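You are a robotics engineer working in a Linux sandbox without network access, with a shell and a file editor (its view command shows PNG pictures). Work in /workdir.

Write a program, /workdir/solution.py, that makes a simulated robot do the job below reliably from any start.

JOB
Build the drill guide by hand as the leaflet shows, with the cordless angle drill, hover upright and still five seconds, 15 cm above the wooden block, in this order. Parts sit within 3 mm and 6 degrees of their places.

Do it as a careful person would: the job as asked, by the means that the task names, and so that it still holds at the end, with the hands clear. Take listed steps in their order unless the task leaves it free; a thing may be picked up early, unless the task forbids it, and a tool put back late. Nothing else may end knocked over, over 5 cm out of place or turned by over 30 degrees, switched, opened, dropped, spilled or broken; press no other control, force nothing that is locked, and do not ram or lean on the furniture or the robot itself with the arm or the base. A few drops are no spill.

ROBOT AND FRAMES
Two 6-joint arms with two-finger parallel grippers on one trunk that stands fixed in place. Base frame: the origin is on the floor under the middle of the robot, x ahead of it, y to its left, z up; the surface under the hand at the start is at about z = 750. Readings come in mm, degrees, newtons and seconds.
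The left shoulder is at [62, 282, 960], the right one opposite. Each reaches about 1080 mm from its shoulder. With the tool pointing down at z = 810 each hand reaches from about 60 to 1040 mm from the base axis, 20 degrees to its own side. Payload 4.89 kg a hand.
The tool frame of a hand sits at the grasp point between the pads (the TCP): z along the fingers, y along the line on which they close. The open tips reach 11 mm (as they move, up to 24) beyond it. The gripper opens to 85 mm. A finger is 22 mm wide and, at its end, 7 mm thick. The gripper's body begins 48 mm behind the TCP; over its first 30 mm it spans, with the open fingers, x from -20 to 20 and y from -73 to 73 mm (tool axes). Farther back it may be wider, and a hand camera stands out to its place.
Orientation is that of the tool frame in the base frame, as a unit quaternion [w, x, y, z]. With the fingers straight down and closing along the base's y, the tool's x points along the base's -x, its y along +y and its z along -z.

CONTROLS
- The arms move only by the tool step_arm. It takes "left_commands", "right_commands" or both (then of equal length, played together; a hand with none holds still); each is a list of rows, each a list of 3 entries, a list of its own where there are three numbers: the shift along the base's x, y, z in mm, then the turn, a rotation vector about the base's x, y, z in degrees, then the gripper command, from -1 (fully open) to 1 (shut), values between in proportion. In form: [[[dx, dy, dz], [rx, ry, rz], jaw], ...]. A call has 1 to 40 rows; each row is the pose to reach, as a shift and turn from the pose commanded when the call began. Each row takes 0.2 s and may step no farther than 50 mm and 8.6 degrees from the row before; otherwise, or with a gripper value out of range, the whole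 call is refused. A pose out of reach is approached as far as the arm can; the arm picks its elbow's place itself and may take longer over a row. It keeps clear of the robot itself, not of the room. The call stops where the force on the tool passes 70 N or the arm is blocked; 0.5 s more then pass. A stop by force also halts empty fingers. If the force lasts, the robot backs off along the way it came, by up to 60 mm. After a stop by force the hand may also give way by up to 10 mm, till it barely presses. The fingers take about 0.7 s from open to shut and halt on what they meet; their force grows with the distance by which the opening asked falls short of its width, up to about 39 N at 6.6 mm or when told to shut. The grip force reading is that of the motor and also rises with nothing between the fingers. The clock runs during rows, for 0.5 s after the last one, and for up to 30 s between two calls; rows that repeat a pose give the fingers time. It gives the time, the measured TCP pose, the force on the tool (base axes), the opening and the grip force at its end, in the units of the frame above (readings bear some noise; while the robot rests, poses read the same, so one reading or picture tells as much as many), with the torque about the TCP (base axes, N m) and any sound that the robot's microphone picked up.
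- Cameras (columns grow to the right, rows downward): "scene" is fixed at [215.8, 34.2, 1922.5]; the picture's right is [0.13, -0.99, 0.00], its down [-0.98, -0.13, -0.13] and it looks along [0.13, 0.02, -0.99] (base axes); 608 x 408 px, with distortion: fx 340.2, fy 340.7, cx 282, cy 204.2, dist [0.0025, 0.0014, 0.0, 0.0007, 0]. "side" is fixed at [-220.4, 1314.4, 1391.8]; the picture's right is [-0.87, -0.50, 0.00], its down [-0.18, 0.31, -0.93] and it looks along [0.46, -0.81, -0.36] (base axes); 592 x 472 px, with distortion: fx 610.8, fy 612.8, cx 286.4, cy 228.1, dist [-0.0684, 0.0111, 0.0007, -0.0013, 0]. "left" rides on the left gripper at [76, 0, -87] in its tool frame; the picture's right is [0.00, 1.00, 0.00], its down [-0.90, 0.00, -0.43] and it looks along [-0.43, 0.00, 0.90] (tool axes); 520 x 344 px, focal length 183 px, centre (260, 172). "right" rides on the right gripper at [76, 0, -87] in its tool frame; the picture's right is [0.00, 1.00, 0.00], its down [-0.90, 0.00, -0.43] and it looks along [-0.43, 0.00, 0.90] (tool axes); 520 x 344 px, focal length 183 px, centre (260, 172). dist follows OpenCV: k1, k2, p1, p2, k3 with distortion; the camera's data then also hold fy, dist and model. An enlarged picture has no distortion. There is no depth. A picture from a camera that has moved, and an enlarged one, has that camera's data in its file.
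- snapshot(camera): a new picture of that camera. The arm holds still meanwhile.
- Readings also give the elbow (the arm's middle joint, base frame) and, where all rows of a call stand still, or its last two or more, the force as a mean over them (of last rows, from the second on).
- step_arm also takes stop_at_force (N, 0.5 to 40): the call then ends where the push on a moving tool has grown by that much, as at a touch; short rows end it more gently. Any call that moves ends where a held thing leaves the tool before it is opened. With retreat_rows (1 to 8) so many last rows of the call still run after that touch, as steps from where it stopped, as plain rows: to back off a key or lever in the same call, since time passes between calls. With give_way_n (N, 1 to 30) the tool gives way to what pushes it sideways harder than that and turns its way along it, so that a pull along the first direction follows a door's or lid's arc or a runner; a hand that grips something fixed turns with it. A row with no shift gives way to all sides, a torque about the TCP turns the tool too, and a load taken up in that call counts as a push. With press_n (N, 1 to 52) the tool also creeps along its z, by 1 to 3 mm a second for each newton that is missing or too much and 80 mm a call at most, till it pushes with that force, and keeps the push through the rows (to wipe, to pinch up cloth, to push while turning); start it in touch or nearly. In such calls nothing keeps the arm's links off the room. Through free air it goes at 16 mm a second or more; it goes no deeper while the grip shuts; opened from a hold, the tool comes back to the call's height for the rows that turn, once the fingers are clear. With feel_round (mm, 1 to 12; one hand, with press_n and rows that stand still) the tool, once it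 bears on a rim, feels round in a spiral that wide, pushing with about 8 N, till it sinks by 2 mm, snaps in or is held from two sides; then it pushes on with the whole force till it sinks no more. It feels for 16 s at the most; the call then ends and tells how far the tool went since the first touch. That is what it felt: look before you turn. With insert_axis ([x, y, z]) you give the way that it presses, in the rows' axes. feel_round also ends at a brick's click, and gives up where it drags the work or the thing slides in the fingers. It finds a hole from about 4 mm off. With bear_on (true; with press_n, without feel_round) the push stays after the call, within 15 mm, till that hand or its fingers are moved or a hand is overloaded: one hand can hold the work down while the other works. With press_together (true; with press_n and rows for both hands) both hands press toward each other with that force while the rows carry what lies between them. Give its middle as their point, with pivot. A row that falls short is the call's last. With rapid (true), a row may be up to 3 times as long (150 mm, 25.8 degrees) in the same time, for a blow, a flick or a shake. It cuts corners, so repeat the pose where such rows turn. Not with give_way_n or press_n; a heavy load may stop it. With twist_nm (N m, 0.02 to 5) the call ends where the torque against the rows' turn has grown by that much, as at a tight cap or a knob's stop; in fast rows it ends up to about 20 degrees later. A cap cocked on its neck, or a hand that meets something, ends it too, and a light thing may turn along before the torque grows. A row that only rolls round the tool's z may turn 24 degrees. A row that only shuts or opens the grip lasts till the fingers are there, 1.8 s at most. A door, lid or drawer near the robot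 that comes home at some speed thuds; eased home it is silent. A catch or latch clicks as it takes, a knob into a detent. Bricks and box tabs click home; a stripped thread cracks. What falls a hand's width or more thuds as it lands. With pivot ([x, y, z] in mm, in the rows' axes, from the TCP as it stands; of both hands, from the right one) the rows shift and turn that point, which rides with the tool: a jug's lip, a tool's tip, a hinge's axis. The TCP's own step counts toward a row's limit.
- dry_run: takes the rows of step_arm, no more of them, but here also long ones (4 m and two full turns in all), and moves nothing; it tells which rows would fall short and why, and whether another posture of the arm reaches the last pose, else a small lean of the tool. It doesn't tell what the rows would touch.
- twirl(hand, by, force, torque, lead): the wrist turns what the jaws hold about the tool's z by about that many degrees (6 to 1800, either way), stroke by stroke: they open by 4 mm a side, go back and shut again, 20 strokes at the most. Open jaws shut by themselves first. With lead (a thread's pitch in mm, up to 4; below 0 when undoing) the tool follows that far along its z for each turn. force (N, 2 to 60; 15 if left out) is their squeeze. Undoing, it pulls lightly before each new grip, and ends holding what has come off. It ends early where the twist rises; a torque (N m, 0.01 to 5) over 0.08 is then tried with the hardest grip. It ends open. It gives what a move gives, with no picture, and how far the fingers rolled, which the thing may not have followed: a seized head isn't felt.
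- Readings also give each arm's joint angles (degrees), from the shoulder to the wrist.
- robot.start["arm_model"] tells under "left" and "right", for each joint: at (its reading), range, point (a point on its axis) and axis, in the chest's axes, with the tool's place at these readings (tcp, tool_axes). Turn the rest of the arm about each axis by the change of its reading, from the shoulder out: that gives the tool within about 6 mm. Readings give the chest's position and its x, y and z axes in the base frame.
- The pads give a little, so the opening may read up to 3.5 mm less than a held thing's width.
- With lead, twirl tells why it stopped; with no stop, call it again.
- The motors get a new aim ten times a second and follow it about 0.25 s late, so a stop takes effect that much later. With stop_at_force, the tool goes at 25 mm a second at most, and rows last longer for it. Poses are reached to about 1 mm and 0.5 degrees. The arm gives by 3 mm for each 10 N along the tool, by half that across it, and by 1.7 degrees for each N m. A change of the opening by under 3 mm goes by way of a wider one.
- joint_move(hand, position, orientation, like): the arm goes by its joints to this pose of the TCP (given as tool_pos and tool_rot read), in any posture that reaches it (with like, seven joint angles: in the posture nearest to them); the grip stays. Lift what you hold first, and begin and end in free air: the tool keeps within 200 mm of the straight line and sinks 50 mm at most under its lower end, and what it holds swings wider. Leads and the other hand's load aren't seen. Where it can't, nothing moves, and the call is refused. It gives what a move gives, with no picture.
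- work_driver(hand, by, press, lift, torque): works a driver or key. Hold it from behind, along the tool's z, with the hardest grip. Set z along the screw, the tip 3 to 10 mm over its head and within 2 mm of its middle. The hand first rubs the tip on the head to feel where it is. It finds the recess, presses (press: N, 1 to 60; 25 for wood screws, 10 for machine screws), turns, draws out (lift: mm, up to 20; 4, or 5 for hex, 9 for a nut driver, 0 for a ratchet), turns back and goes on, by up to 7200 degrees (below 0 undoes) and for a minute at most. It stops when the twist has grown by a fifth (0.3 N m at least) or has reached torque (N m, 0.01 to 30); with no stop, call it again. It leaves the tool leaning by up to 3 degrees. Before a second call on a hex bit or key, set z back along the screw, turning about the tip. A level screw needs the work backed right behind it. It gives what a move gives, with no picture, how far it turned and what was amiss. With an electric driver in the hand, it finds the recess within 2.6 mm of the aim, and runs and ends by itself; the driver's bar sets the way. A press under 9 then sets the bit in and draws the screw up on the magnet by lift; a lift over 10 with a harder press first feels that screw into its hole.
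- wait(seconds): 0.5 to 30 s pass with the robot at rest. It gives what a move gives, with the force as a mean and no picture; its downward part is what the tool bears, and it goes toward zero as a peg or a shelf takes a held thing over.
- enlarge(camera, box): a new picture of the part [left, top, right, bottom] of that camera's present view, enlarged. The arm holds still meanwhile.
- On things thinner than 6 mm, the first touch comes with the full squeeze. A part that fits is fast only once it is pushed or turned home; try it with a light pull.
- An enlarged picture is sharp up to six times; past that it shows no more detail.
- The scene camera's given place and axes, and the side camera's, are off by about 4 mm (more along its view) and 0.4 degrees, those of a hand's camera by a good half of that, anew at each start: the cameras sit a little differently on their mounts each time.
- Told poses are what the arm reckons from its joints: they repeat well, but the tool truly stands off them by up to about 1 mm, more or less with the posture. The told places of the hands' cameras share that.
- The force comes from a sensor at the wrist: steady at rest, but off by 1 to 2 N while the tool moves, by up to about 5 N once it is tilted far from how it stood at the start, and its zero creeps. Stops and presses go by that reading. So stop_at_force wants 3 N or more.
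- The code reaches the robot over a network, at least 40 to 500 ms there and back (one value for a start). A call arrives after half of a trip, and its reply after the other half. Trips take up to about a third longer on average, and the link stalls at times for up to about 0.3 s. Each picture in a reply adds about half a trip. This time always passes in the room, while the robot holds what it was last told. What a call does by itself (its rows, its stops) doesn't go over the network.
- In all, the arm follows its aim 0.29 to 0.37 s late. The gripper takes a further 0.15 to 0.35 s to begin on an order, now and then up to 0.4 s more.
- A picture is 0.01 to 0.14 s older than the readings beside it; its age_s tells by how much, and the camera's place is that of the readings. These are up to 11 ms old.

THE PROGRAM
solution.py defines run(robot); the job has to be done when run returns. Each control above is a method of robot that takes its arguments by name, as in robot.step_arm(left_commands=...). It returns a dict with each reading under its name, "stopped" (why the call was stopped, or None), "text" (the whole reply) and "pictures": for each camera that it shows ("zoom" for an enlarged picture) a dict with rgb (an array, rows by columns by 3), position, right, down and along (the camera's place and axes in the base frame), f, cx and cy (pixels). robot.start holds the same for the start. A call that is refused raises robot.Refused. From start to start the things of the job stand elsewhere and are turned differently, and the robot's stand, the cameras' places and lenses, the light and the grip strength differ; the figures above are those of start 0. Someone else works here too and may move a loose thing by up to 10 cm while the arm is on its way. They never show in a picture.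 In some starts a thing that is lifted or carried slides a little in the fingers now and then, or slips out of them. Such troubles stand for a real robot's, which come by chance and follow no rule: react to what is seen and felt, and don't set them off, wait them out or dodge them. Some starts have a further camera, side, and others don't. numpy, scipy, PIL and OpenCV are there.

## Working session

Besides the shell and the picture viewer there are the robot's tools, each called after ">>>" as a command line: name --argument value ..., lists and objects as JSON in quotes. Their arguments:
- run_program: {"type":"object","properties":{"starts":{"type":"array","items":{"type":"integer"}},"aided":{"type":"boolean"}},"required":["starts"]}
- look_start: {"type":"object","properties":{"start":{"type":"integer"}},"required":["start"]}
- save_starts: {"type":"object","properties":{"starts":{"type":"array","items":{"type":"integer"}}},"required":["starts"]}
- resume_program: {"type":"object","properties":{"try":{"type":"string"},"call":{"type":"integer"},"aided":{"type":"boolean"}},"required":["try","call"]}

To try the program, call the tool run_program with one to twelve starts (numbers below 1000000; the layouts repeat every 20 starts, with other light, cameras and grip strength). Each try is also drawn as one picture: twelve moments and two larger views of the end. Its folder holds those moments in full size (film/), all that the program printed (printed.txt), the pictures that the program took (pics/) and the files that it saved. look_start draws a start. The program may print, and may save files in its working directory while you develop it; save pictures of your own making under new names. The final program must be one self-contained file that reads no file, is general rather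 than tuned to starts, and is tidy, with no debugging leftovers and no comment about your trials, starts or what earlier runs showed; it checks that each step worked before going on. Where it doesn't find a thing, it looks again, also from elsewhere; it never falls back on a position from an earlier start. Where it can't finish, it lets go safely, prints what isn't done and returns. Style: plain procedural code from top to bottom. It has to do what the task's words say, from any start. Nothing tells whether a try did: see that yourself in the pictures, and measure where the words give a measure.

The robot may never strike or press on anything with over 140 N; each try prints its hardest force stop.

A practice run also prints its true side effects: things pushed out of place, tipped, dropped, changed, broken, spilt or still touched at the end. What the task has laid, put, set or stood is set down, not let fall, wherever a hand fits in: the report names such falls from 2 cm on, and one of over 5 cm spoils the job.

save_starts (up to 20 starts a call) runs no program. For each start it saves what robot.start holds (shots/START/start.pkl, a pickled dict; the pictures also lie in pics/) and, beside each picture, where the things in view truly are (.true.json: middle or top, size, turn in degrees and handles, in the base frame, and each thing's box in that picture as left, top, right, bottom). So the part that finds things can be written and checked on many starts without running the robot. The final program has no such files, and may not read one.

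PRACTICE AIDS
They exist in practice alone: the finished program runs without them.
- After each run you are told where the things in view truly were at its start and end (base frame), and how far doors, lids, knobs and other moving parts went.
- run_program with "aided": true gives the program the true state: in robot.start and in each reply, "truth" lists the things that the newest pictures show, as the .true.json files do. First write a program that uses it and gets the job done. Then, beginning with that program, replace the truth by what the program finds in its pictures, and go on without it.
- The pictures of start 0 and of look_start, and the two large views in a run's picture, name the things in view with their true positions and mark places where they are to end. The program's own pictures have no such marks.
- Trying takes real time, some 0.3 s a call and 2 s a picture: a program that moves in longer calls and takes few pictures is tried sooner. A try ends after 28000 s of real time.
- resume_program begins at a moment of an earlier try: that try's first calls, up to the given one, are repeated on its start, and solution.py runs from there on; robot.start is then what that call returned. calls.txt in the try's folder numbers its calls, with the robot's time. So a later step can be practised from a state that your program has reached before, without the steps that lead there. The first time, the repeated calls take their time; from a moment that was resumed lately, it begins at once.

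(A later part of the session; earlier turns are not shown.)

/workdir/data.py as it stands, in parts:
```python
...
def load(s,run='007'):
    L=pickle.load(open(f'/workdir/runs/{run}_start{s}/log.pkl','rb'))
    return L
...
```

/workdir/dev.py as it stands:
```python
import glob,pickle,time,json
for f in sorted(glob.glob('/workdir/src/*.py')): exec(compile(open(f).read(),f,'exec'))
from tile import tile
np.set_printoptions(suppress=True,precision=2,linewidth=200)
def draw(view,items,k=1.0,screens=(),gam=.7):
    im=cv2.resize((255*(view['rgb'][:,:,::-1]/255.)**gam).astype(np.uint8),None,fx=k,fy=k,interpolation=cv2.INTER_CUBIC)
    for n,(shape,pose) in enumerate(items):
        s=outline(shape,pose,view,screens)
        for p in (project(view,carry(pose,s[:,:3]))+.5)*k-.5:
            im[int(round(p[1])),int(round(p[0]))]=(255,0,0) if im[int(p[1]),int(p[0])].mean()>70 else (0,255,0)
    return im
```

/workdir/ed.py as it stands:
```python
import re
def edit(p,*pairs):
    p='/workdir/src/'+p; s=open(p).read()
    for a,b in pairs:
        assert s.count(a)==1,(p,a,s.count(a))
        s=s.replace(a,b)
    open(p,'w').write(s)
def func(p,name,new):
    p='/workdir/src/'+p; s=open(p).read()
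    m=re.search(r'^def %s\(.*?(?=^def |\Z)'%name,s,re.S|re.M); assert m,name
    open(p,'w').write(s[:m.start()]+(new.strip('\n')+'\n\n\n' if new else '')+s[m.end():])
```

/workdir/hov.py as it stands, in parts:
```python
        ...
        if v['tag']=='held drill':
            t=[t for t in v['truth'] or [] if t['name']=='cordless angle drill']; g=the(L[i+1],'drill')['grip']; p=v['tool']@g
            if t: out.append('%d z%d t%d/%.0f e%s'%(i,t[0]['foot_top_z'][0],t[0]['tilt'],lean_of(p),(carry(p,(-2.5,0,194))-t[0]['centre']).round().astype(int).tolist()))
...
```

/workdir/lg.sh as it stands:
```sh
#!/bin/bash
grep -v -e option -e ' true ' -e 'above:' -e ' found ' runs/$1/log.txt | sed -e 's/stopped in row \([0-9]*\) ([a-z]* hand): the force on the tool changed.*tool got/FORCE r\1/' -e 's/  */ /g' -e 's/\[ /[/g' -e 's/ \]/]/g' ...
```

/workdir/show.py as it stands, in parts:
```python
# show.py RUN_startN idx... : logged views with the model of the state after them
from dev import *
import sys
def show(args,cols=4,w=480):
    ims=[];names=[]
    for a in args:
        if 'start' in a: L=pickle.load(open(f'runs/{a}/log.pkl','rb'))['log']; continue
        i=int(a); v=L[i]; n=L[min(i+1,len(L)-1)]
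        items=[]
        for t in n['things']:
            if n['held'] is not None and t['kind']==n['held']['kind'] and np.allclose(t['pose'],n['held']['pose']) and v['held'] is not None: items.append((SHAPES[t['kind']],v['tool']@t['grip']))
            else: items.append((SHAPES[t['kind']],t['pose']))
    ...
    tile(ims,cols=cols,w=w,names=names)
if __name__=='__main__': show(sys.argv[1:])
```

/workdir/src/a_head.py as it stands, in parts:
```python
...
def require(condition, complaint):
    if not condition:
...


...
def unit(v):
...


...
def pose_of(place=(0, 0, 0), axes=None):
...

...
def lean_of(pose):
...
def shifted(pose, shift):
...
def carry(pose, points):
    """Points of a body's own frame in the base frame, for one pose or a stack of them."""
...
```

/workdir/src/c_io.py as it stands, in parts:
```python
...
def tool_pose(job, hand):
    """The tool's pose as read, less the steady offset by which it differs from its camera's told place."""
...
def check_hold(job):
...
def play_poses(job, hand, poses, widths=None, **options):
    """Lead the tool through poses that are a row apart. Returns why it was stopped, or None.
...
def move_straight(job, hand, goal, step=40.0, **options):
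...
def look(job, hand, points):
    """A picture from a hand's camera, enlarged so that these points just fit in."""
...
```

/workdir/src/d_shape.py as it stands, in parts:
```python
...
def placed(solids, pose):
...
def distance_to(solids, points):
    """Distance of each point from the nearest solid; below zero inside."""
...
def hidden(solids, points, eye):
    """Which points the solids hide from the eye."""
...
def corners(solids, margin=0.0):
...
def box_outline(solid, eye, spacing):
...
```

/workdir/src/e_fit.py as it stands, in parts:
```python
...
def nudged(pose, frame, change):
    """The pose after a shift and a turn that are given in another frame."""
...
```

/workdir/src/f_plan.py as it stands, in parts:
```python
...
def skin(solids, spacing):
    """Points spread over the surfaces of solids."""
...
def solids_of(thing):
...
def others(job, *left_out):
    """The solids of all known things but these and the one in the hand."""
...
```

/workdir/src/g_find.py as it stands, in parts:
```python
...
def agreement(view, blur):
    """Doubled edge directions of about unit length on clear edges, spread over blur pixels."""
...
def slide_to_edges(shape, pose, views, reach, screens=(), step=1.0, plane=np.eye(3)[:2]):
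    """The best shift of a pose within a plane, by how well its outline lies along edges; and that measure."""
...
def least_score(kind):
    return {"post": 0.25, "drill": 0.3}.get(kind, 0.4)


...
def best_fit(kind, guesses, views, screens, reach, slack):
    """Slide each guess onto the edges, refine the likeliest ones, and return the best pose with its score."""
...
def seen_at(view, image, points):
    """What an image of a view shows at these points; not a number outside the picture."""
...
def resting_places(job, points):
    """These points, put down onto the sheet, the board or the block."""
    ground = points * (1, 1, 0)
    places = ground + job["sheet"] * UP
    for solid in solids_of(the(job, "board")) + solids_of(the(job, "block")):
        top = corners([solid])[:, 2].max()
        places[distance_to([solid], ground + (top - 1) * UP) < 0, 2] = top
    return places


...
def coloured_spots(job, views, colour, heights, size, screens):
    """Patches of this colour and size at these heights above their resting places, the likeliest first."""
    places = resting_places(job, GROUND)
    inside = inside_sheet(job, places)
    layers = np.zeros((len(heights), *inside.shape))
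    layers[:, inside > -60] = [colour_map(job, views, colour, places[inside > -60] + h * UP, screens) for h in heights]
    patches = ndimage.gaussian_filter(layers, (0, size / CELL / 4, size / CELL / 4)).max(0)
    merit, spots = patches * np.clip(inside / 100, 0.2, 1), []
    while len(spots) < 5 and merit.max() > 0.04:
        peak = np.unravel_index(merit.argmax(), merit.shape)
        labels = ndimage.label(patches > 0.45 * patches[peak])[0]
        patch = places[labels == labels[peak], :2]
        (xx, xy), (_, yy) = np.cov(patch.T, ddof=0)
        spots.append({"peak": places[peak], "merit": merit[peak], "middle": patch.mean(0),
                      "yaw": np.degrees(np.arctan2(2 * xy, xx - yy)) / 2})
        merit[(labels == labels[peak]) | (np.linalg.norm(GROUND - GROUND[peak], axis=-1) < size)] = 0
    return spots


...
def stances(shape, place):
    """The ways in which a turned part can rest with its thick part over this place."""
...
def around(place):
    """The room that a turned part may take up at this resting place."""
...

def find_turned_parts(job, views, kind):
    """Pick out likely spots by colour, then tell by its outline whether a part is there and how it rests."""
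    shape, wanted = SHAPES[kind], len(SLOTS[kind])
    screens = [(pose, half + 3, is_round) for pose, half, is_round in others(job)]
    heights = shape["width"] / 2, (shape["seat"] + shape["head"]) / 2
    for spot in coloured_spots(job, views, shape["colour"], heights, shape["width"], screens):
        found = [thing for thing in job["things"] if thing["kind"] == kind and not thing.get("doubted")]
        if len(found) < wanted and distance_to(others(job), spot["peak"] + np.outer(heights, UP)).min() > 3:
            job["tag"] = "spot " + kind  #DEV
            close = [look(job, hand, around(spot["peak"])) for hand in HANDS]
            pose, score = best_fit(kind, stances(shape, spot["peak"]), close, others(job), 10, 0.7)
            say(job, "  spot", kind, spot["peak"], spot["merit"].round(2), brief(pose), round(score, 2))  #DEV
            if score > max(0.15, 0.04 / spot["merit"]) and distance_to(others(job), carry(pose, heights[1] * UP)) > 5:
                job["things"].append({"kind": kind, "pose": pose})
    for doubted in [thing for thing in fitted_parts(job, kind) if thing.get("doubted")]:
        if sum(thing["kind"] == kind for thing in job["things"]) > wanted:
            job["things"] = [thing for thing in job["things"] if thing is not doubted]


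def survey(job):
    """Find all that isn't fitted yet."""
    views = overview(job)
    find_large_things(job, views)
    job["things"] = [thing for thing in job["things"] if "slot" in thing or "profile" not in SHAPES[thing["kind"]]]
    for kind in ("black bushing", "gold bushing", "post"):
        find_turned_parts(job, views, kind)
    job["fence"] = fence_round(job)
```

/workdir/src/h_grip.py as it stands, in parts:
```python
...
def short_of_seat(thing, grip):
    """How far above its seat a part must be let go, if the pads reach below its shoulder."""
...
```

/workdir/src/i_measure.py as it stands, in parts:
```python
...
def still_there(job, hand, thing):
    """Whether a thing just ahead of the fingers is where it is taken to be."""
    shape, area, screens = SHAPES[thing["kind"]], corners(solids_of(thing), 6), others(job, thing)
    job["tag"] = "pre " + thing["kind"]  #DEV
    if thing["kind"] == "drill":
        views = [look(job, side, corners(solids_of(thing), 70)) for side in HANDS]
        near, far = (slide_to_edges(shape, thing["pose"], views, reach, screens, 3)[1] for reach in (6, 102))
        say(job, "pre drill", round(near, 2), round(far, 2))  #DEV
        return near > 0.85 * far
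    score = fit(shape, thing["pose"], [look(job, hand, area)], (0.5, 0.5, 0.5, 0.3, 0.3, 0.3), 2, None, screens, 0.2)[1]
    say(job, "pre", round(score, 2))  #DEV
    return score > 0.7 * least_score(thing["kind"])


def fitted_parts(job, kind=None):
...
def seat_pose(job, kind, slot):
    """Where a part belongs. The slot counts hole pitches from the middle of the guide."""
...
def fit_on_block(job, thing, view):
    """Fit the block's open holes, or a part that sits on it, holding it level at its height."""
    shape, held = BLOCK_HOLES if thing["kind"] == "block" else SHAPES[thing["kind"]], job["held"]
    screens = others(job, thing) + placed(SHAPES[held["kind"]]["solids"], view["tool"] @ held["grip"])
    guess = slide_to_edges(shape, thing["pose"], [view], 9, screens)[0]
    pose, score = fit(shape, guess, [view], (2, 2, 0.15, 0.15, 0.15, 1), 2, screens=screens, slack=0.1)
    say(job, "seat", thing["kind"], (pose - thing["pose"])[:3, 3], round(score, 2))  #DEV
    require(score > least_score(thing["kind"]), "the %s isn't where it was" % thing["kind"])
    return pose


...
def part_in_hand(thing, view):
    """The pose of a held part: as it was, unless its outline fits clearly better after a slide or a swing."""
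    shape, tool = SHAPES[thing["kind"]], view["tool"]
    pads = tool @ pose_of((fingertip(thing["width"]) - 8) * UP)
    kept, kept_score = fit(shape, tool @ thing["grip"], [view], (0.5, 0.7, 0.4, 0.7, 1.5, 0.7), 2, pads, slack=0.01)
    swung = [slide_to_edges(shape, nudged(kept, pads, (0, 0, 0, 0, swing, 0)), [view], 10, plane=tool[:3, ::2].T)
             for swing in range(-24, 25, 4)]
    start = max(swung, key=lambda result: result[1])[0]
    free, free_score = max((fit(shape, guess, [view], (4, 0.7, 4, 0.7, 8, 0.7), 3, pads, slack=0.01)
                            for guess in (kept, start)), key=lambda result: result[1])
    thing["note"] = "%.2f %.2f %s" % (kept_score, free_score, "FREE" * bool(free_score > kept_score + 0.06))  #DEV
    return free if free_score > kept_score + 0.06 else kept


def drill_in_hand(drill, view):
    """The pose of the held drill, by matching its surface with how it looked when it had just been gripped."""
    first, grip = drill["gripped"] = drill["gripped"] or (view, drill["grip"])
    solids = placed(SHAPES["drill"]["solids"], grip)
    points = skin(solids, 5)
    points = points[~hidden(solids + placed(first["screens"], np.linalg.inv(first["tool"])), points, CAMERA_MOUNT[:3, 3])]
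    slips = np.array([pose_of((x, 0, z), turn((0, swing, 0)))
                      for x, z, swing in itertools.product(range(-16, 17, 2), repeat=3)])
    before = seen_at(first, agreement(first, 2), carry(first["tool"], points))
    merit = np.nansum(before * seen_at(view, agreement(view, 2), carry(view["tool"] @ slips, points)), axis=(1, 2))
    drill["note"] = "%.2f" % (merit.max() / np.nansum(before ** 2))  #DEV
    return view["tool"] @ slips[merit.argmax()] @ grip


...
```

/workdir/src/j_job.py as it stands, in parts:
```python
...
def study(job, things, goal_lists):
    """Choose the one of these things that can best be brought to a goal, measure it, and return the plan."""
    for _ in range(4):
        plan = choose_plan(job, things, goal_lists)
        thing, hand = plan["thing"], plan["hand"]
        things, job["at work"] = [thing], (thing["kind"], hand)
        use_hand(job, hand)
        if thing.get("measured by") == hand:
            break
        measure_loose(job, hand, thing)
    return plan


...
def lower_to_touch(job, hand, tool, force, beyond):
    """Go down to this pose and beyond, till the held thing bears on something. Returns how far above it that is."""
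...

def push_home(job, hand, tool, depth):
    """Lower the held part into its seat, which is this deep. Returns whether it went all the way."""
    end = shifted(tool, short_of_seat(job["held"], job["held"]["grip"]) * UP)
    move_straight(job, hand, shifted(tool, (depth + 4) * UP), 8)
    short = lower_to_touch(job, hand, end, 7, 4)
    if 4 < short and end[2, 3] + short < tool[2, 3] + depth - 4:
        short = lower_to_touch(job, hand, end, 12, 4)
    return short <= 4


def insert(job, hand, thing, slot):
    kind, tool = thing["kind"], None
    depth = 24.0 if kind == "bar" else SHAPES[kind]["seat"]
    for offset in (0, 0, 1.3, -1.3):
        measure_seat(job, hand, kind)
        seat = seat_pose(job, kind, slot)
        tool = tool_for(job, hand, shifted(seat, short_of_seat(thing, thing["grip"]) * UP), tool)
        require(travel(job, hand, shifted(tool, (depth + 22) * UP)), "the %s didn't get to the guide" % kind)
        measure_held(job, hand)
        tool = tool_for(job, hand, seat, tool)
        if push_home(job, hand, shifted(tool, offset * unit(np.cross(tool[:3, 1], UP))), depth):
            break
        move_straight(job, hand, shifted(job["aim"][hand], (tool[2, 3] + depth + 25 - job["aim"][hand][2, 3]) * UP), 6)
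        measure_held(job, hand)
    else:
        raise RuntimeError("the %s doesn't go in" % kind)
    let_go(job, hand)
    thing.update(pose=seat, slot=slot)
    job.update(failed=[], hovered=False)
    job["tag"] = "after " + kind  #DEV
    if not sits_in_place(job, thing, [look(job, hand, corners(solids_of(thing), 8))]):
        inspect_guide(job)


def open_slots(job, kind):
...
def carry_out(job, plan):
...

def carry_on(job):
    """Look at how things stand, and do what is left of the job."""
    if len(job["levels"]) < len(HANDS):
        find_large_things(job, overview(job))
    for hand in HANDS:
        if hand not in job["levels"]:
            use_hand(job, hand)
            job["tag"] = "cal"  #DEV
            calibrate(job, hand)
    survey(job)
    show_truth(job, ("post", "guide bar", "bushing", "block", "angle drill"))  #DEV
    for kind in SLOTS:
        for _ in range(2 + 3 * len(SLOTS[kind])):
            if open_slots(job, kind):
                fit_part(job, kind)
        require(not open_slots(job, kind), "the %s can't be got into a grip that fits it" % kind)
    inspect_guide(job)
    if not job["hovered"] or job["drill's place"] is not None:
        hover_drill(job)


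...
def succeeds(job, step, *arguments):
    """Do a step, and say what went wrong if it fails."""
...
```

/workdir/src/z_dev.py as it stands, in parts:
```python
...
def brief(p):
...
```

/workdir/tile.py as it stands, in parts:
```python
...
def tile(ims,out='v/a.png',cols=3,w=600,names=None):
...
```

```bash
cd /workdir && cat > t24.py <<'EOF'
from dev import *
import dev,sys,os
if not os.path.exists('v/dr.pkl') or len(sys.argv)>1:
    S=[]
    for f in sorted(glob.glob('runs/0[1-9]*/log.pkl')):
        L=pickle.load(open(f,'rb'))['log']
        for i,v in enumerate(L[:-1]):
            if v['tag']=='held drill':
                if L[i-1]['tag']=='pre drill': S.append((f[5:-8],[]))
                S[-1][1].append({k:v[k] for k in v if k in ('rgb','f','centre','pose','screens','tool','held','truth')})
    pickle.dump(S,open('v/dr.pkl','wb'))
S=pickle.load(open('v/dr.pkl','rb'))
if __name__=='__main__':
  for n,V in S:
    d=dict(V[0]['held'],gripped=None); out=[]; t0=time.time(); e0=None
    for v in V:
        p=drill_in_hand(d,v); t=[t for t in v['truth'] or [] if t['name']=='cordless angle drill']
        if t:
            e=carry(p,(-2.5,0,194))-t[0]['centre']; e0=e if e0 is None else e0
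            out.append('t%d/%.1f e%s %s'%(t[0]['tilt'],lean_of(p),(e-e0).round().astype(int).tolist(),d['note']))
    print(n,' | '.join(out[1:]).replace(', ',','),'%.1fs'%(time.time()-t0))
EOF
python3 - <<'EOF'
from ed import *
func('i_measure.py','drill_in_hand','''
def drill_in_hand(drill, view):
    """The pose of the held drill, by matching its surface with how it looked when it had just been gripped."""
    first, grip = drill["gripped"] = drill["gripped"] or (view, drill["grip"])
    solids = placed(SHAPES["drill"]["solids"], grip)
    points = skin(solids, 4)
    screens = solids + placed(first["screens"], np.linalg.inv(first["tool"]))
    points = points[~hidden(screens, points, CAMERA_MOUNT[:3, 3])]
    before = np.nan_to_num(seen_at(first, agreement(first, 2), carry(first["tool"], points)))
    pivot = pose_of(np.average(points, axis=0, weights=(before ** 2).sum(1)))
    best = np.zeros(3)
    for step, reach in ((2, 10), (0.5, 5)):
        grid = best + step * np.array(list(itertools.product(range(-reach, reach + 1), repeat=3)))
        slips = np.array([nudged(np.eye(4), pivot, (x, 0, z, 0, swing, 0)) for x, z, swing in grid])
        now = seen_at(view, agreement(view, 2), carry(view["tool"] @ slips, points))
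        merit = np.nansum(before * now, axis=(1, 2)) / (before ** 2).sum() - np.abs(grid) @ (0.002, 0.002, 0.01)
        best = grid[merit.argmax()]
    drill["note"] = "%.2f %s" % (merit.max(), best)  #DEV
    return view["tool"] @ slips[merit.argmax()] @ grip
''')
EOF
python3 t24.py; python3 show.py 011_start54 116 118 119 120 011_start59 101 103 104 105
```

```text
010_start11 t0/0.2 e[1,0,0] 0.94 [0. 1. 0.] | t2/1.8 e[1,0,-1] 0.79 [0.5 1.5 0. ] | t2/1.8 e[1,0,-1] 0.85 [0.5 1.5 0. ] 5.8s
010_start4 t0/0.1 e[1,0,0] 0.91 [0.  0.5 0. ] | t3/2.3 e[1,-1,0] 0.78 [0.  0.5 0. ] 3.7s
010_start4 t0/0.3 e[1,-1,0] 0.92 [0.  0.5 0. ] | t0/0.1 e[1,-1,1] 0.80 [0. 0. 0.] | t0/0.4 e[1,0,0] 0.86 [0.  0.5 0. ] 4.6s
010_start42 t0/0.3 e[1,0,0] 0.96 [0.5 0.5 0. ] | t2/1.7 e[0,0,0] 0.75 [0.5 0.5 0. ] | t2/2.2 e[1,0,-1] 0.82 [0.5 1.  0. ] 4.6s
010_start6 t0/0.3 e[1,0,0] 0.91 [0. 0. 0.] | t0/1.7 e[4,2,-2] 0.73 [0.5 1.  1.5] | t2/1.8 e[1,0,0] 0.84 [0. 0. 0.] 5.8s
011_start13 t0/0.1 e[1,0,-1] 0.97 [0.5 0.5 0. ] | t2/2.0 e[1,1,-1] 0.71 [1.  1.5 0. ] | t5/4.2 e[1,0,0] 0.83 [0.5 1.  0. ] 5.9s
011_start43 t1/0.4 e[0,1,1] 0.93 [0.  0.5 0. ] | t0/0.2 e[0,1,0] 0.79 [0.  0.5 0. ] | t2/1.8 e[1,1,-1] 0.87 [0.5 1.5 0. ] 5.6s
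011_start47 t0/0.5 e[0,0,0] 0.97 [0.5 0.5 0. ] | t0/0.3 e[0,0,-1] 0.75 [0.5 0.5 0. ] | t2/2.0 e[1,0,0] 0.83 [0.5 0.5 0. ] 5.9s
011_start48 t0/0.2 e[0,0,-1] 0.97 [0.5 0.5 0. ] | t2/1.5 e[1,0,0] 0.84 [0.5 1.  0.5] | t2/2.0 e[1,0,0] 0.88 [0.5 1.  0. ] 5.5s
011_start49 t0/0.3 e[1,1,0] 0.97 [0.  0.5 0. ] | t2/1.9 e[0,1,-1] 0.78 [0.5 1.5 0. ] | t2/1.9 e[1,0,-1] 0.90 [0.5 1.  0. ] 5.6s
011_start52 t0/0.2 e[0,1,0] 0.95 [0.5 1.  0. ] | t2/1.9 e[1,0,0] 0.79 [0.5 1.  0. ] | t2/2.1 e[0,1,0] 0.86 [0.5 1.  0. ] 6.1s
011_start54 t0/0.4 e[0,-1,0] 1.00 [0.5 0.5 0. ] | t0/0.2 e[-1,-1,0] 0.79 [0.5 0.5 0. ] | t2/1.9 e[-2,0,1] 0.69 [7.5 2.  0. ] 5.8s
011_start55 t0/0.2 e[1,0,0] 0.91 [0.5 0.5 0. ] | t0/0.3 e[1,-1,0] 0.84 [0.5 0.5 0. ] 4.3s
011_start56 t0/0.3 e[0,0,0] 0.95 [0.5 0.  0. ] | t0/0.1 e[0,0,0] 0.85 [0.5 0.5 0. ] | t0/0.2 e[-1,0,-1] 0.97 [0.5 0.  0. ] 5.4s
011_start57 t0/0.3 e[-1,0,0] 1.01 [0.5 0.  0. ] | t2/1.8 e[0,-1,0] 0.80 [0.5 0.5 0. ] | t2/2.2 e[0,0,0] 0.88 [0.5 0.5 0. ] 5.7s
011_start58 t0/0.3 e[1,-1,0] 0.95 [0.  0.5 0. ] | t2/1.8 e[1,0,0] 0.81 [0.  0.5 0. ] | t2/2.0 e[2,0,-1] 0.83 [0.5 1.5 0. ] 5.7s
011_start59 t0/0.4 e[1,1,-1] 0.92 [0.5 1.  0. ] | t2/1.9 e[1,0,0] 0.76 [0.5 1.  0. ] | t3/2.1 e[1,1,-1] 0.83 [0.5 1.  0. ] 6.2s
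```

View /workdir/v/a.png

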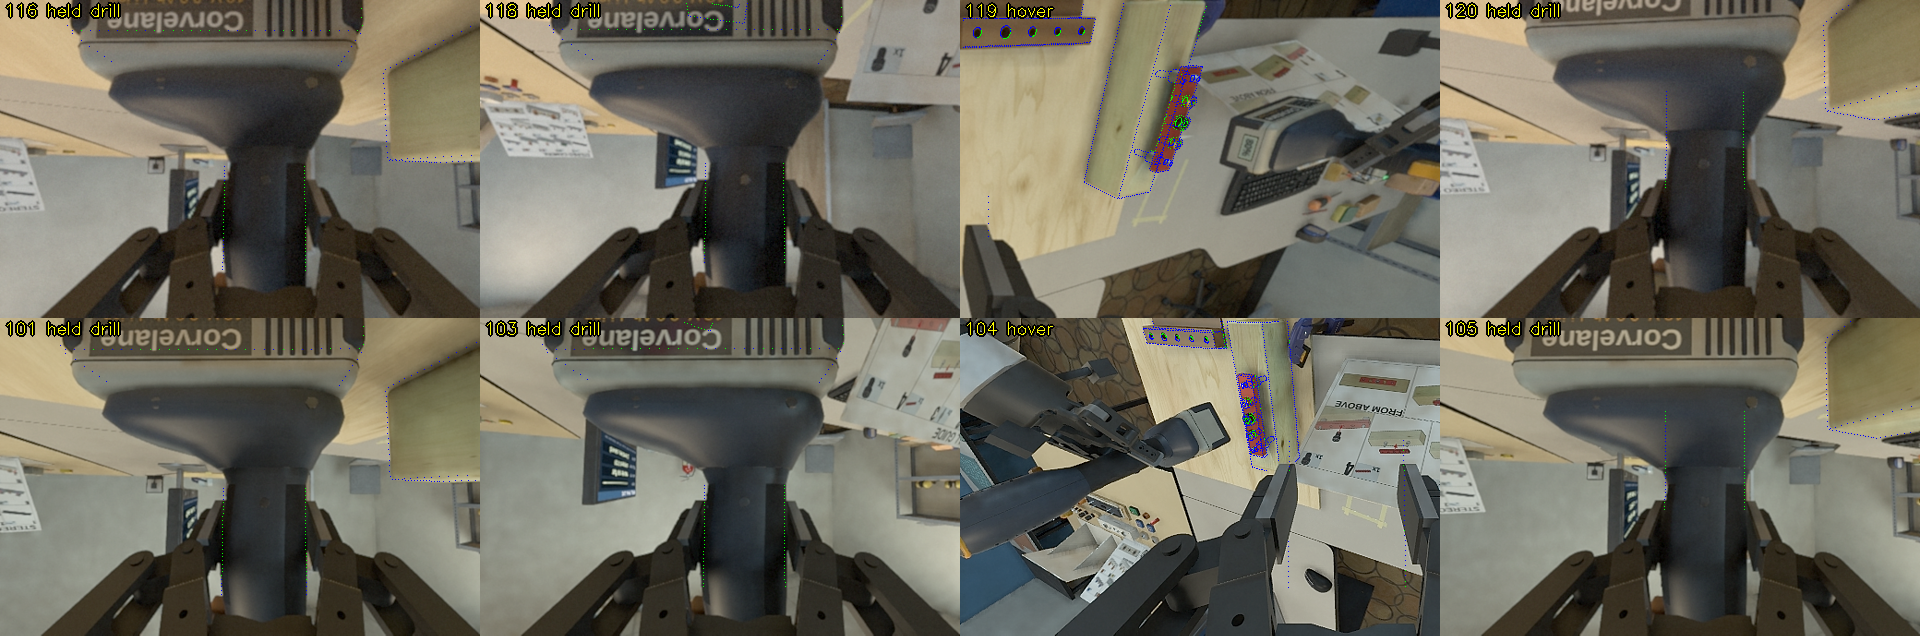

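```bash
cd /workdir && grep -h FREE runs/00[89]*/log.txt runs/01[01]*/log.txt | sed 's/  */ /g'; grep -h ' spot ' runs/01[01]*/log.txt | awk '{print $4,$NF}' | sort | awk '{a[$1]=a[$1]" "$2} END{for(k in a) print k,substr(a[k],1,110)}'; grep -h ' sits ' runs/01[01]*/log.txt | awk '{print $4,$NF}' | sort | awk '{a[$1]=a[$1]" "$2} END{for(k in a) print "sits",k,substr(a[k],1,50)}'; grep -h ' seat ' runs/01[01]*/log.txt | awk '{print $4,$NF}' | sort | awk '{a[$1]=a[$1]" "$2} END{for(k in a) print "seat",k,substr(a[k],1,50)}';  grep -h ' found ' runs/01[01]*/log.txt | awk '{print $4,$NF}' | sort | awk '{a[$1]=a[$1]" "$2} END{for(k in a) print "found",k,substr(a[k],1,50)}'; grep -h ' loose ' runs/01[01]*/log.txt | sed 's/ was.*//' | awk '{print $4,$NF}' | sort | awk '{a[$1]=a[$1]" "$2} END{for(k in a) print "loose",k,substr(a[k],1,50)}'; grep -h 'loose drill' runs/01[01]*/log.txt | sed 's/.*loose drill//' | head -30
```

```text
 208 #45 held [ 2. 0.1 -2. -0.6 2.7 0.4] 0.45 0.63 FREE
 223 #48 held [-2.7 -0.2 3.7 0.3 -3.2 -0.2] 0.40 0.61 FREE
 269 #56 held [ 0. 0.1 3.7 -0. 0.2 -0.1] 0.62 0.90 FREE
 162 #37 held [ 1.8 0.2 -2. -0.6 2.9 0.4] 0.50 0.63 FREE
 160 #40 held [ 0.2 -0. -1.3 0.1 -0.9 -0. ] 0.47 0.54 FREE
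 163 #37 held [ 0.7 -0.1 -0.7 -0.7 0.4 -0. ] 0.46 0.53 FREE
 391 #69 held [ 0.5 -0. 4. 0. 0.1 -0. ] 0.50 0.90 FREE
 204 #45 held [ 1.4 0.3 -0.8 0.2 2.2 -0.1] 0.35 0.41 FREE
 285 #62 held [-0. -0. -1.2 0. 0.2 0.1] 0.85 0.91 FREE
 220 #48 held [ 1.7 -0. -0.7 -0.2 2.2 0.1] 0.47 0.54 FREE
 474 #93 held [-3.1 -0.6 2.7 -0.1 -2.2 0. ] 0.47 0.54 FREE
 477 #94 held [ 3.6 0.3 -3.5 -0.3 2.2 0.1] 0.56 0.66 FREE
gold  0.33 0.33 0.41 0.41 0.42 0.42 0.42 0.43 0.47 0.5 0.51 0.51 0.52 0.52 0.52 0.52 0.56 0.56 0.56 0.56 0.56 0.56 
post  0.17 0.17 0.18 0.18 0.18 0.2 0.26 0.29 0.33 0.35 0.36 0.38 0.4 0.42 0.43 0.43 0.43 0.44 0.44 0.45 0.45 0.45 0
black  0.42 0.54 0.55 0.55 0.57 0.57 0.57 0.57 0.57 0.57 0.58 0.58 0.58 0.58 0.58 0.59 0.59 0.6 0.61 0.61 0.62 0.62 
sits gold  0.57 0.58 0.58 0.58 0.58 0.59 0.6 0.6 0.62 0.63 0
sits post  0.46 0.47 0.47 0.48 0.49 0.5 0.5 0.5 0.51 0.51 0.
sits black  0.63 0.65 0.65 0.66 0.66 0.66 0.68 0.69 0.7 0.7 0
sits bar  0.74 0.74 0.75 0.76 0.76 0.78 0.81 0.81 0.81 0.81
seat block  0.8 0.83 0.83 0.83 0.84 0.84 0.85 0.86 0.86 0.86 
seat post  0.34 0.35 0.35 0.38 0.39 0.39 0.4 0.4 0.4 0.4 0.4
seat bar  0.6 0.61 0.63 0.63 0.67 0.68 0.69 0.7 0.72 0.73 0
found drill  0.46 0.47 0.47 0.47 0.48 0.48 0.48 0.48 0.48 0.48
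found board  0.38 0.38 0.4 0.41 0.41 0.42 0.42 0.43 0.44 0.44 
found block  0.48 0.48 0.48 0.49 0.5 0.5 0.51 0.52 0.53 0.53 0
found bar  0.59 0.61 0.62 0.62 0.62 0.62 0.63 0.63 0.63 0.63
loose gold  0.6 0.62 0.63 0.65 0.65 0.66 0.66 0.66 0.67 0.67 
loose drill  0.43 0.43 0.44 0.45 0.45 0.46 0.47 0.48 0.49 0.5 
loose post  0.15 0.16 0.16 0.17 0.17 0.2 0.41 0.43 0.43 0.44 
loose black  0.05 0.06 0.65 0.65 0.68 0.68 0.68 0.68 0.69 0.69
loose bar  0.77 0.81 0.82 0.82 0.84 0.85 0.85 0.85 0.85 0.85
 (679.9 -141.8 762.0 y-64.8 l0.0) 0.51 was (677.8 -139.5 762.0 y-64.2 l0.0)
 (730.2 -89.6 761.5 y-66.0 l0.0) 0.46 was (729.4 -88.9 761.5 y-60.3 l0.0)
 (519.6 -240.1 760.9 y-94.8 l0.0) 0.48 was (520.0 -240.0 760.9 y-95.3 l0.0)
 (679.0 9.6 761.2 y-65.6 l0.0) 0.43 was (678.7 7.0 761.2 y-64.8 l0.0)
 (729.1 58.2 761.0 y-65.2 l0.0) 0.52 was (729.3 58.1 761.0 y-64.7 l0.0)
 (680.5 60.4 761.9 y-65.9 l0.0) 0.51 was (682.2 59.6 761.9 y-65.3 l0.0)
 (730.2 -140.4 761.8 y-65.5 l0.0) 0.45 was (728.6 -136.9 761.8 y-66.3 l0.0)
 (730.2 10.4 761.4 y-65.8 l0.0) 0.43 was (728.5 10.4 761.4 y-64.2 l0.0)
 (678.5 -91.0 762.0 y-64.3 l0.0) 0.51 was (676.8 -90.4 762.0 y-64.2 l0.0)
 (730.7 9.7 761.6 y-66.3 l0.0) 0.47 was (729.2 8.2 761.6 y-64.8 l0.0)
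 (730.6 9.9 760.4 y-65.8 l0.0) 0.51 was (728.1 9.3 760.4 y-61.0 l0.0)
 (680.1 -38.6 761.3 y-66.1 l0.0) 0.44 was (680.8 -39.0 761.3 y-66.2 l0.0)
 (729.1 -40.3 761.2 y-66.0 l0.0) 0.49 was (728.2 -41.1 761.2 y-64.5 l0.0)
 (681.1 -39.9 761.4 y-65.3 l0.0) 0.52 was (679.3 -37.0 761.4 y-66.1 l0.0)
 (731.5 60.8 761.5 y-66.2 l0.0) 0.5 was (732.4 59.0 761.5 y-65.9 l0.0)
 (679.9 9.0 761.6 y-65.8 l0.0) 0.51 was (677.3 8.1 761.6 y-64.9 l0.0)
 (730.1 -89.4 761.9 y-66.0 l0.0) 0.45 was (728.9 -92.5 761.9 y-64.3 l0.0)
```

```bash
cd /workdir && python3 - <<'EOF'
from ed import *
edit('i_measure.py',('(0.002, 0.002, 0.01)','(0.002, 0.002, 0.015)'),('"FREE" * bool(free_score > kept_score + 0.06)','"FREE" * bool(free_score > kept_score + 0.1)'),('return free if free_score > kept_score + 0.06','return free if free_score > kept_score + 0.1'))
edit('g_find.py',('{"post": 0.25, "drill": 0.3}','{"post": 0.33, "drill": 0.3}'),
('''    """These points, put down onto the sheet, the board or the block."""''','''    """These points, put down onto the sheet, the board, the block or the fitted bar."""'''),
('''    for solid in solids_of(the(job, "board")) + solids_of(the(job, "block")):
        top = corners([solid])[:, 2].max()
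        places[distance_to([solid], ground + (top - 1) * UP) < 0, 2] = top
''','''    for thing in [the(job, "board"), the(job, "block"), *fitted_parts(job, "bar")]:
        for solid in solids_of(thing):
            top = corners([solid])[:, 2].max()
            places[distance_to([solid], ground + (top - 1) * UP) < 0, 2] = top
'''),('len(spots) < 5','len(spots) < 7'))
func('g_find.py','find_turned_parts','''
def find_turned_parts(job, views, kind):
    """Pick out likely spots by colour, and tell by its outline whether a part is there and how it rests.

    A part that shows nowhere else may have slipped into its seat.
    """
    shape = SHAPES[kind]
    doubted = [thing for thing in fitted_parts(job, kind) if thing.get("doubted")]
    screens = [(pose, half + 3, is_round) for pose, half, is_round in others(job)]
    heights = shape["width"] / 2, (shape["seat"] + shape["head"]) / 2
    leads = [(stances(shape, spot["peak"]), {})
             for spot in coloured_spots(job, views, shape["colour"], heights, shape["width"], screens)]
    if kind == "post" or fitted_parts(job, "bar"):
        leads += [([seat_pose(job, kind, slot)], {"slot": slot}) for slot in open_slots(job, kind)]
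    missing, unsure = len(open_slots(job, kind)) + len(doubted), []

    def is_new(pose):
        return distance_to(others(job), carry(pose, heights[1] * UP)) > 4

    for guesses, seat in leads:
        if missing and is_new(guesses[0]):
            job["tag"] = "spot " + kind  #DEV
            close = [look(job, hand, around(guesses[0][:3, 3])) for hand in HANDS]
            pose, score = best_fit(kind, guesses, close, others(job), 3 if seat else 10, 0.7)
            say(job, "  spot", kind, guesses[0][:3, 3], seat, brief(pose), round(score, 2))  #DEV
            if score > 0.45 and is_new(pose):
                job["things"].append({"kind": kind, "pose": pose, **seat})
                missing -= 1
            elif score > 0.2 and not seat:
                unsure.append((score, pose))
    for _, pose in sorted(unsure, key=lambda lead: -lead[0]):
        if missing > len(doubted) and is_new(pose):
            job["things"].append({"kind": kind, "pose": pose})
            missing -= 1
    job["things"] = [thing for thing in job["things"] if not any(thing is gone for gone in doubted[missing:])]
''')
func('j_job.py','push_home','''
def push_home(job, hand, tool, depth):
    """Lower the held part into its seat, feeling for the hole if it meets the rim. Returns whether it went in."""
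    thing = job["held"]
    end = shifted(tool, short_of_seat(thing, thing["grip"]) * UP)
    move_straight(job, hand, shifted(tool, (depth + 6) * UP), 8)
    if lower_to_touch(job, hand, end, 7, 4) > 3:
        play_poses(job, hand, [job["aim"][hand]] * 3, press_n=10, feel_round=4, insert_axis=[0, 0, -1])
        check_hold(job)
        say(job, "   felt round:", tool_pose(job, hand)[:3, 3] - end[:3, 3])  #DEV
    return tool_pose(job, hand)[2, 3] - end[2, 3] < (4 if thing["kind"] == "bar" else 9)
''')
edit('j_job.py',('    for offset in (0, 0, 1.3, -1.3):','    for _ in range(4):'),
('push_home(job, hand, shifted(tool, offset * unit(np.cross(tool[:3, 1], UP))), depth)','push_home(job, hand, tool, depth)'),
('''def carry_on(job):''','''def return_drill(job):
    """Bring the drill back from where it was set aside."""
    carry_out(job, study(job, [the(job, "drill")], [[{"pose": job["drill's place"], "cost": 0.0}]]))
    job["drill's place"] = None


def carry_on(job):'''),
('''    for hand in HANDS:
        succeeds(job, park, hand)''','''    if job["drill's place"] is not None and not succeeds(job, return_drill):
        succeeds(job, free_hand)
    for hand in HANDS:
        succeeds(job, park, hand)'''))
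EOF
cat > t25.py <<'EOF'
# replay scores of spot / loose / pre / seat views for posts & bushings
from dev import *
import sys,re
R={}
for f in sorted(sum([glob.glob(f'runs/{r}*/log.pkl') for r in sys.argv[1:]],[])):
    L=pickle.load(open(f,'rb'))['log']; n=0
    for l in open(f[:-3]+'txt'):
        m=re.search(r'#(\d+) +spot (post) \[(.*?)\].* (\S+)$',l)
        if m and n<5:
            n+=1; i=int(m[1]); k=m[2]; place=np.array(m[3].split(),float); job={'things':L[i]['things'],'held':None}
            p,s=best_fit(k,stances(SHAPES[k],place+.4*UP),L[i-1:i+1],others(job),10,.7); R.setdefault('spot '+k,[]).append((round(s,2),m[4]))
        m=re.search(r'#(\d+) +seat post',l)
        if m:
            i=int(m[1]); job={'things':L[i]['things'],'held':L[i]['held'],'now':{},'log':[]}
            for t in fitted_parts(job,'post'): fit_on_block(job,t,L[i]); R.setdefault('seat',[]).append(job['now']['lines'][-1].split()[-1])
for k,v in R.items(): print(k,*sorted(set(v))[:22])
EOF
python3 t25.py 011 | sed 's/np.float64//g'
```

```text
spot post ((0.19), '0.18') ((0.2), '0.18') ((0.21), '0.18') ((0.46), '0.42') ((0.49), '0.35') ((0.51), '0.38') ((0.51), '0.43') ((0.52), '0.43') ((0.53), '0.45') ((0.54), '0.45') ((0.54), '0.61') ((0.55), '0.5') ((0.56), '0.43') ((0.56), '0.44') ((0.56), '0.46') ((0.57), '0.45') ((0.57), '0.46') ((0.57), '0.47') ((0.57), '0.48') ((0.58), '0.45') ((0.58), '0.46') ((0.6), '0.48')
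seat 0.42 0.43 0.44 0.45 0.46 0.47 0.48 0.49 0.5 0.51 0.53 0.54 0.57 0.58 0.69
```

```bash
cd /workdir && python3 - <<'EOF'
from ed import *
edit('g_find.py',('score > 0.45 and','score > 0.4 and'))
edit('i_measure.py',('''require(score > least_score(thing["kind"]), "the %s isn't where it was" %''','''require(score > 0.7 * least_score(thing["kind"]), "the %s isn't where it was" %'''))
EOF
./lg.sh 011_start54 | grep -A3 -e 'loose bar'; grep 'found board' runs/011_start54/log.txt; python3 show.py 011_start54 50 51 52 65
```

```text
 284 #51 loose bar (313.6 -186.8 782.9 y85.6 l8.3) 0.86 was (313.3 -188.1 782.1 y85.6 l8.1)
 284 #51 take bar left z [-0.02 0.14 -0.99] in part [-0. 0. -1.] w 36.0 gap 7 cost 1.86 to 0
 294 #52 pre 0.93
 298 #52 stop: FORCE r11 [9.4 0.4] [-1.0, 0.8, 1.6]
--
 359 #64 loose bar (313.8 -186.7 782.9 y85.6 l8.2) 0.91 was (313.4 -188.1 782.7 y85.6 l8.2)
 359 #64 take bar left z [0. 0.14 -0.99] in part [-0. 0. -1.] w 36.0 gap 7 cost 1.92 to 0
 369 #65 pre 0.93
 376 #65 width 36.0 29.6 [-0.3, 0.5, 1.5]
   17 #5   found board (330.7 -107.6 762.0 y-90.0 l0.0) 0.51
  135 #23   found board (332.3 -109.6 761.3 y-90.1 l0.0) 0.51
  326 #56   found board (332.2 -109.3 761.3 y-90.1 l0.0) 0.51
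  457 #79   found board (332.1 -109.8 761.3 y-90.1 l0.0) 0.56
```

View /workdir/v/a.png

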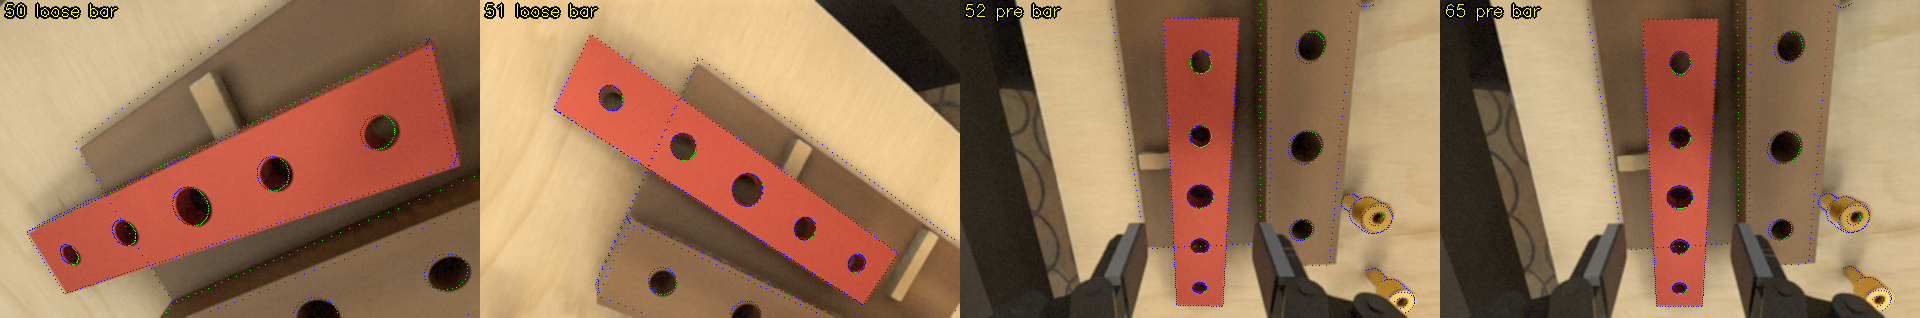

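```bash
cd /workdir && cat > t26.py <<'EOF'
from dev import *
B=SHAPES['board']; H=dict(solids=[],holes=B['holes'],spacing=1.5)
acc={z:[] for z in (6,16,38)}; X,Y=np.meshgrid(np.arange(-140,140,.5),np.arange(-80,80,.5))
for f in sorted(glob.glob('runs/011*/log.pkl')):
    L=pickle.load(open(f,'rb'))['log']; V=[v for v in L if v['tag'] in ('loose bar','pre bar')][:3]
    if len(V)<3: continue
    job={'things':V[0]['things'],'held':None}; b=the(job,'board'); scr=others(job,b)
    p=slide_to_edges(H,b['pose'],V,5,scr)[0]; p,s=fit(H,p,V,(3,3,3,.01,.01,1),2,screens=scr,slack=.2)
    t=[t for v in L for t in v['truth'] or [] if 'parts board' in t['name']]
    print(f[5:-8],brief(p),round(s,2),round(p[2,3]-V[0]['sheet']-.4,1),t[0]['centre'] if t else '',t[0].get('size') if t else '')
    if s>.7:
      for z in acc:
        for v in V:
            P=carry(p,np.c_[X.ravel(),Y.ravel(),z+0*X.ravel()]); im=seen_at(v,v['rgb'].astype(np.float32),P); im[hidden(scr+v['screens'],P,v['pose'][:3,3])]=np.nan; acc[z].append(im.reshape(*X.shape,3)*100/np.nanmedian(im))
ims=[]
for z in acc:
    im=cv2.resize(np.clip(1.3*np.nan_to_num(np.nanmean(acc[z],0)),0,255).astype(np.uint8)[...,::-1],None,fx=1.6,fy=1.6)
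    for s in B['solids']:
        c=corners([s])
        if abs(c[:,2].max()-z)<1: 
            for q in np.concatenate(box_outline(s,s[0][:3,3]+1000*UP,3)): cv2.circle(im,(int((q[0]+140)*3.2),int((q[1]+80)*3.2)),0,(255,0,0))
    ims.append(im)
tile(ims,cols=2,w=896)
EOF
python3 t26.py 2>&1 | grep -v -i warn
```

```text
011_start13 (333.7 -10.8 761.8 y-89.8 l0.0) 0.88 0.4 [335.0, -10.0, 781.0] [250.0, 130.0, 38.0]
011_start43 (382.9 -209.0 761.7 y-90.0 l0.0) 0.9 0.1 [385.0, -210.0, 781.0] [250.0, 130.0, 38.0]
011_start47 (382.8 -59.2 761.2 y-90.2 l0.0) 0.89 -0.6 [385.0, -60.0, 781.0] [250.0, 130.0, 38.0]
011_start48 (333.1 -159.3 762.7 y-90.1 l0.0) 0.88 0.3 [335.0, -160.0, 781.0] [250.0, 130.0, 38.0]
011_start49 (384.0 -60.7 761.7 y-90.2 l0.0) 0.94 -0.3 [385.0, -60.0, 781.0] [250.0, 130.0, 38.0]
011_start52 (383.0 -60.3 760.7 y-90.0 l0.0) 0.92 -0.1 [385.0, -60.0, 781.0] [250.0, 130.0, 38.0]
011_start54 (333.1 -108.8 762.0 y-90.2 l0.0) 0.93 0.3 [335.0, -110.0, 781.0] [250.0, 130.0, 38.0]
011_start56 (334.3 -111.4 761.7 y-89.5 l0.0) 0.91 -0.1 [335.0, -110.0, 781.0] [250.0, 130.0, 38.0]
011_start57 (384.0 -9.8 761.9 y-90.2 l0.0) 0.9 0.0 [385.0, -10.0, 781.0] [250.0, 130.0, 38.0]
011_start58 (330.7 -60.6 762.4 y-90.7 l0.0) 0.92 1.1 [335.0, -60.0, 781.0] [250.0, 130.0, 38.0]
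011_start59 (383.6 -160.6 761.9 y-90.4 l0.0) 0.92 0.4 [385.0, -160.0, 781.0] [250.0, 130.0, 38.0]
```

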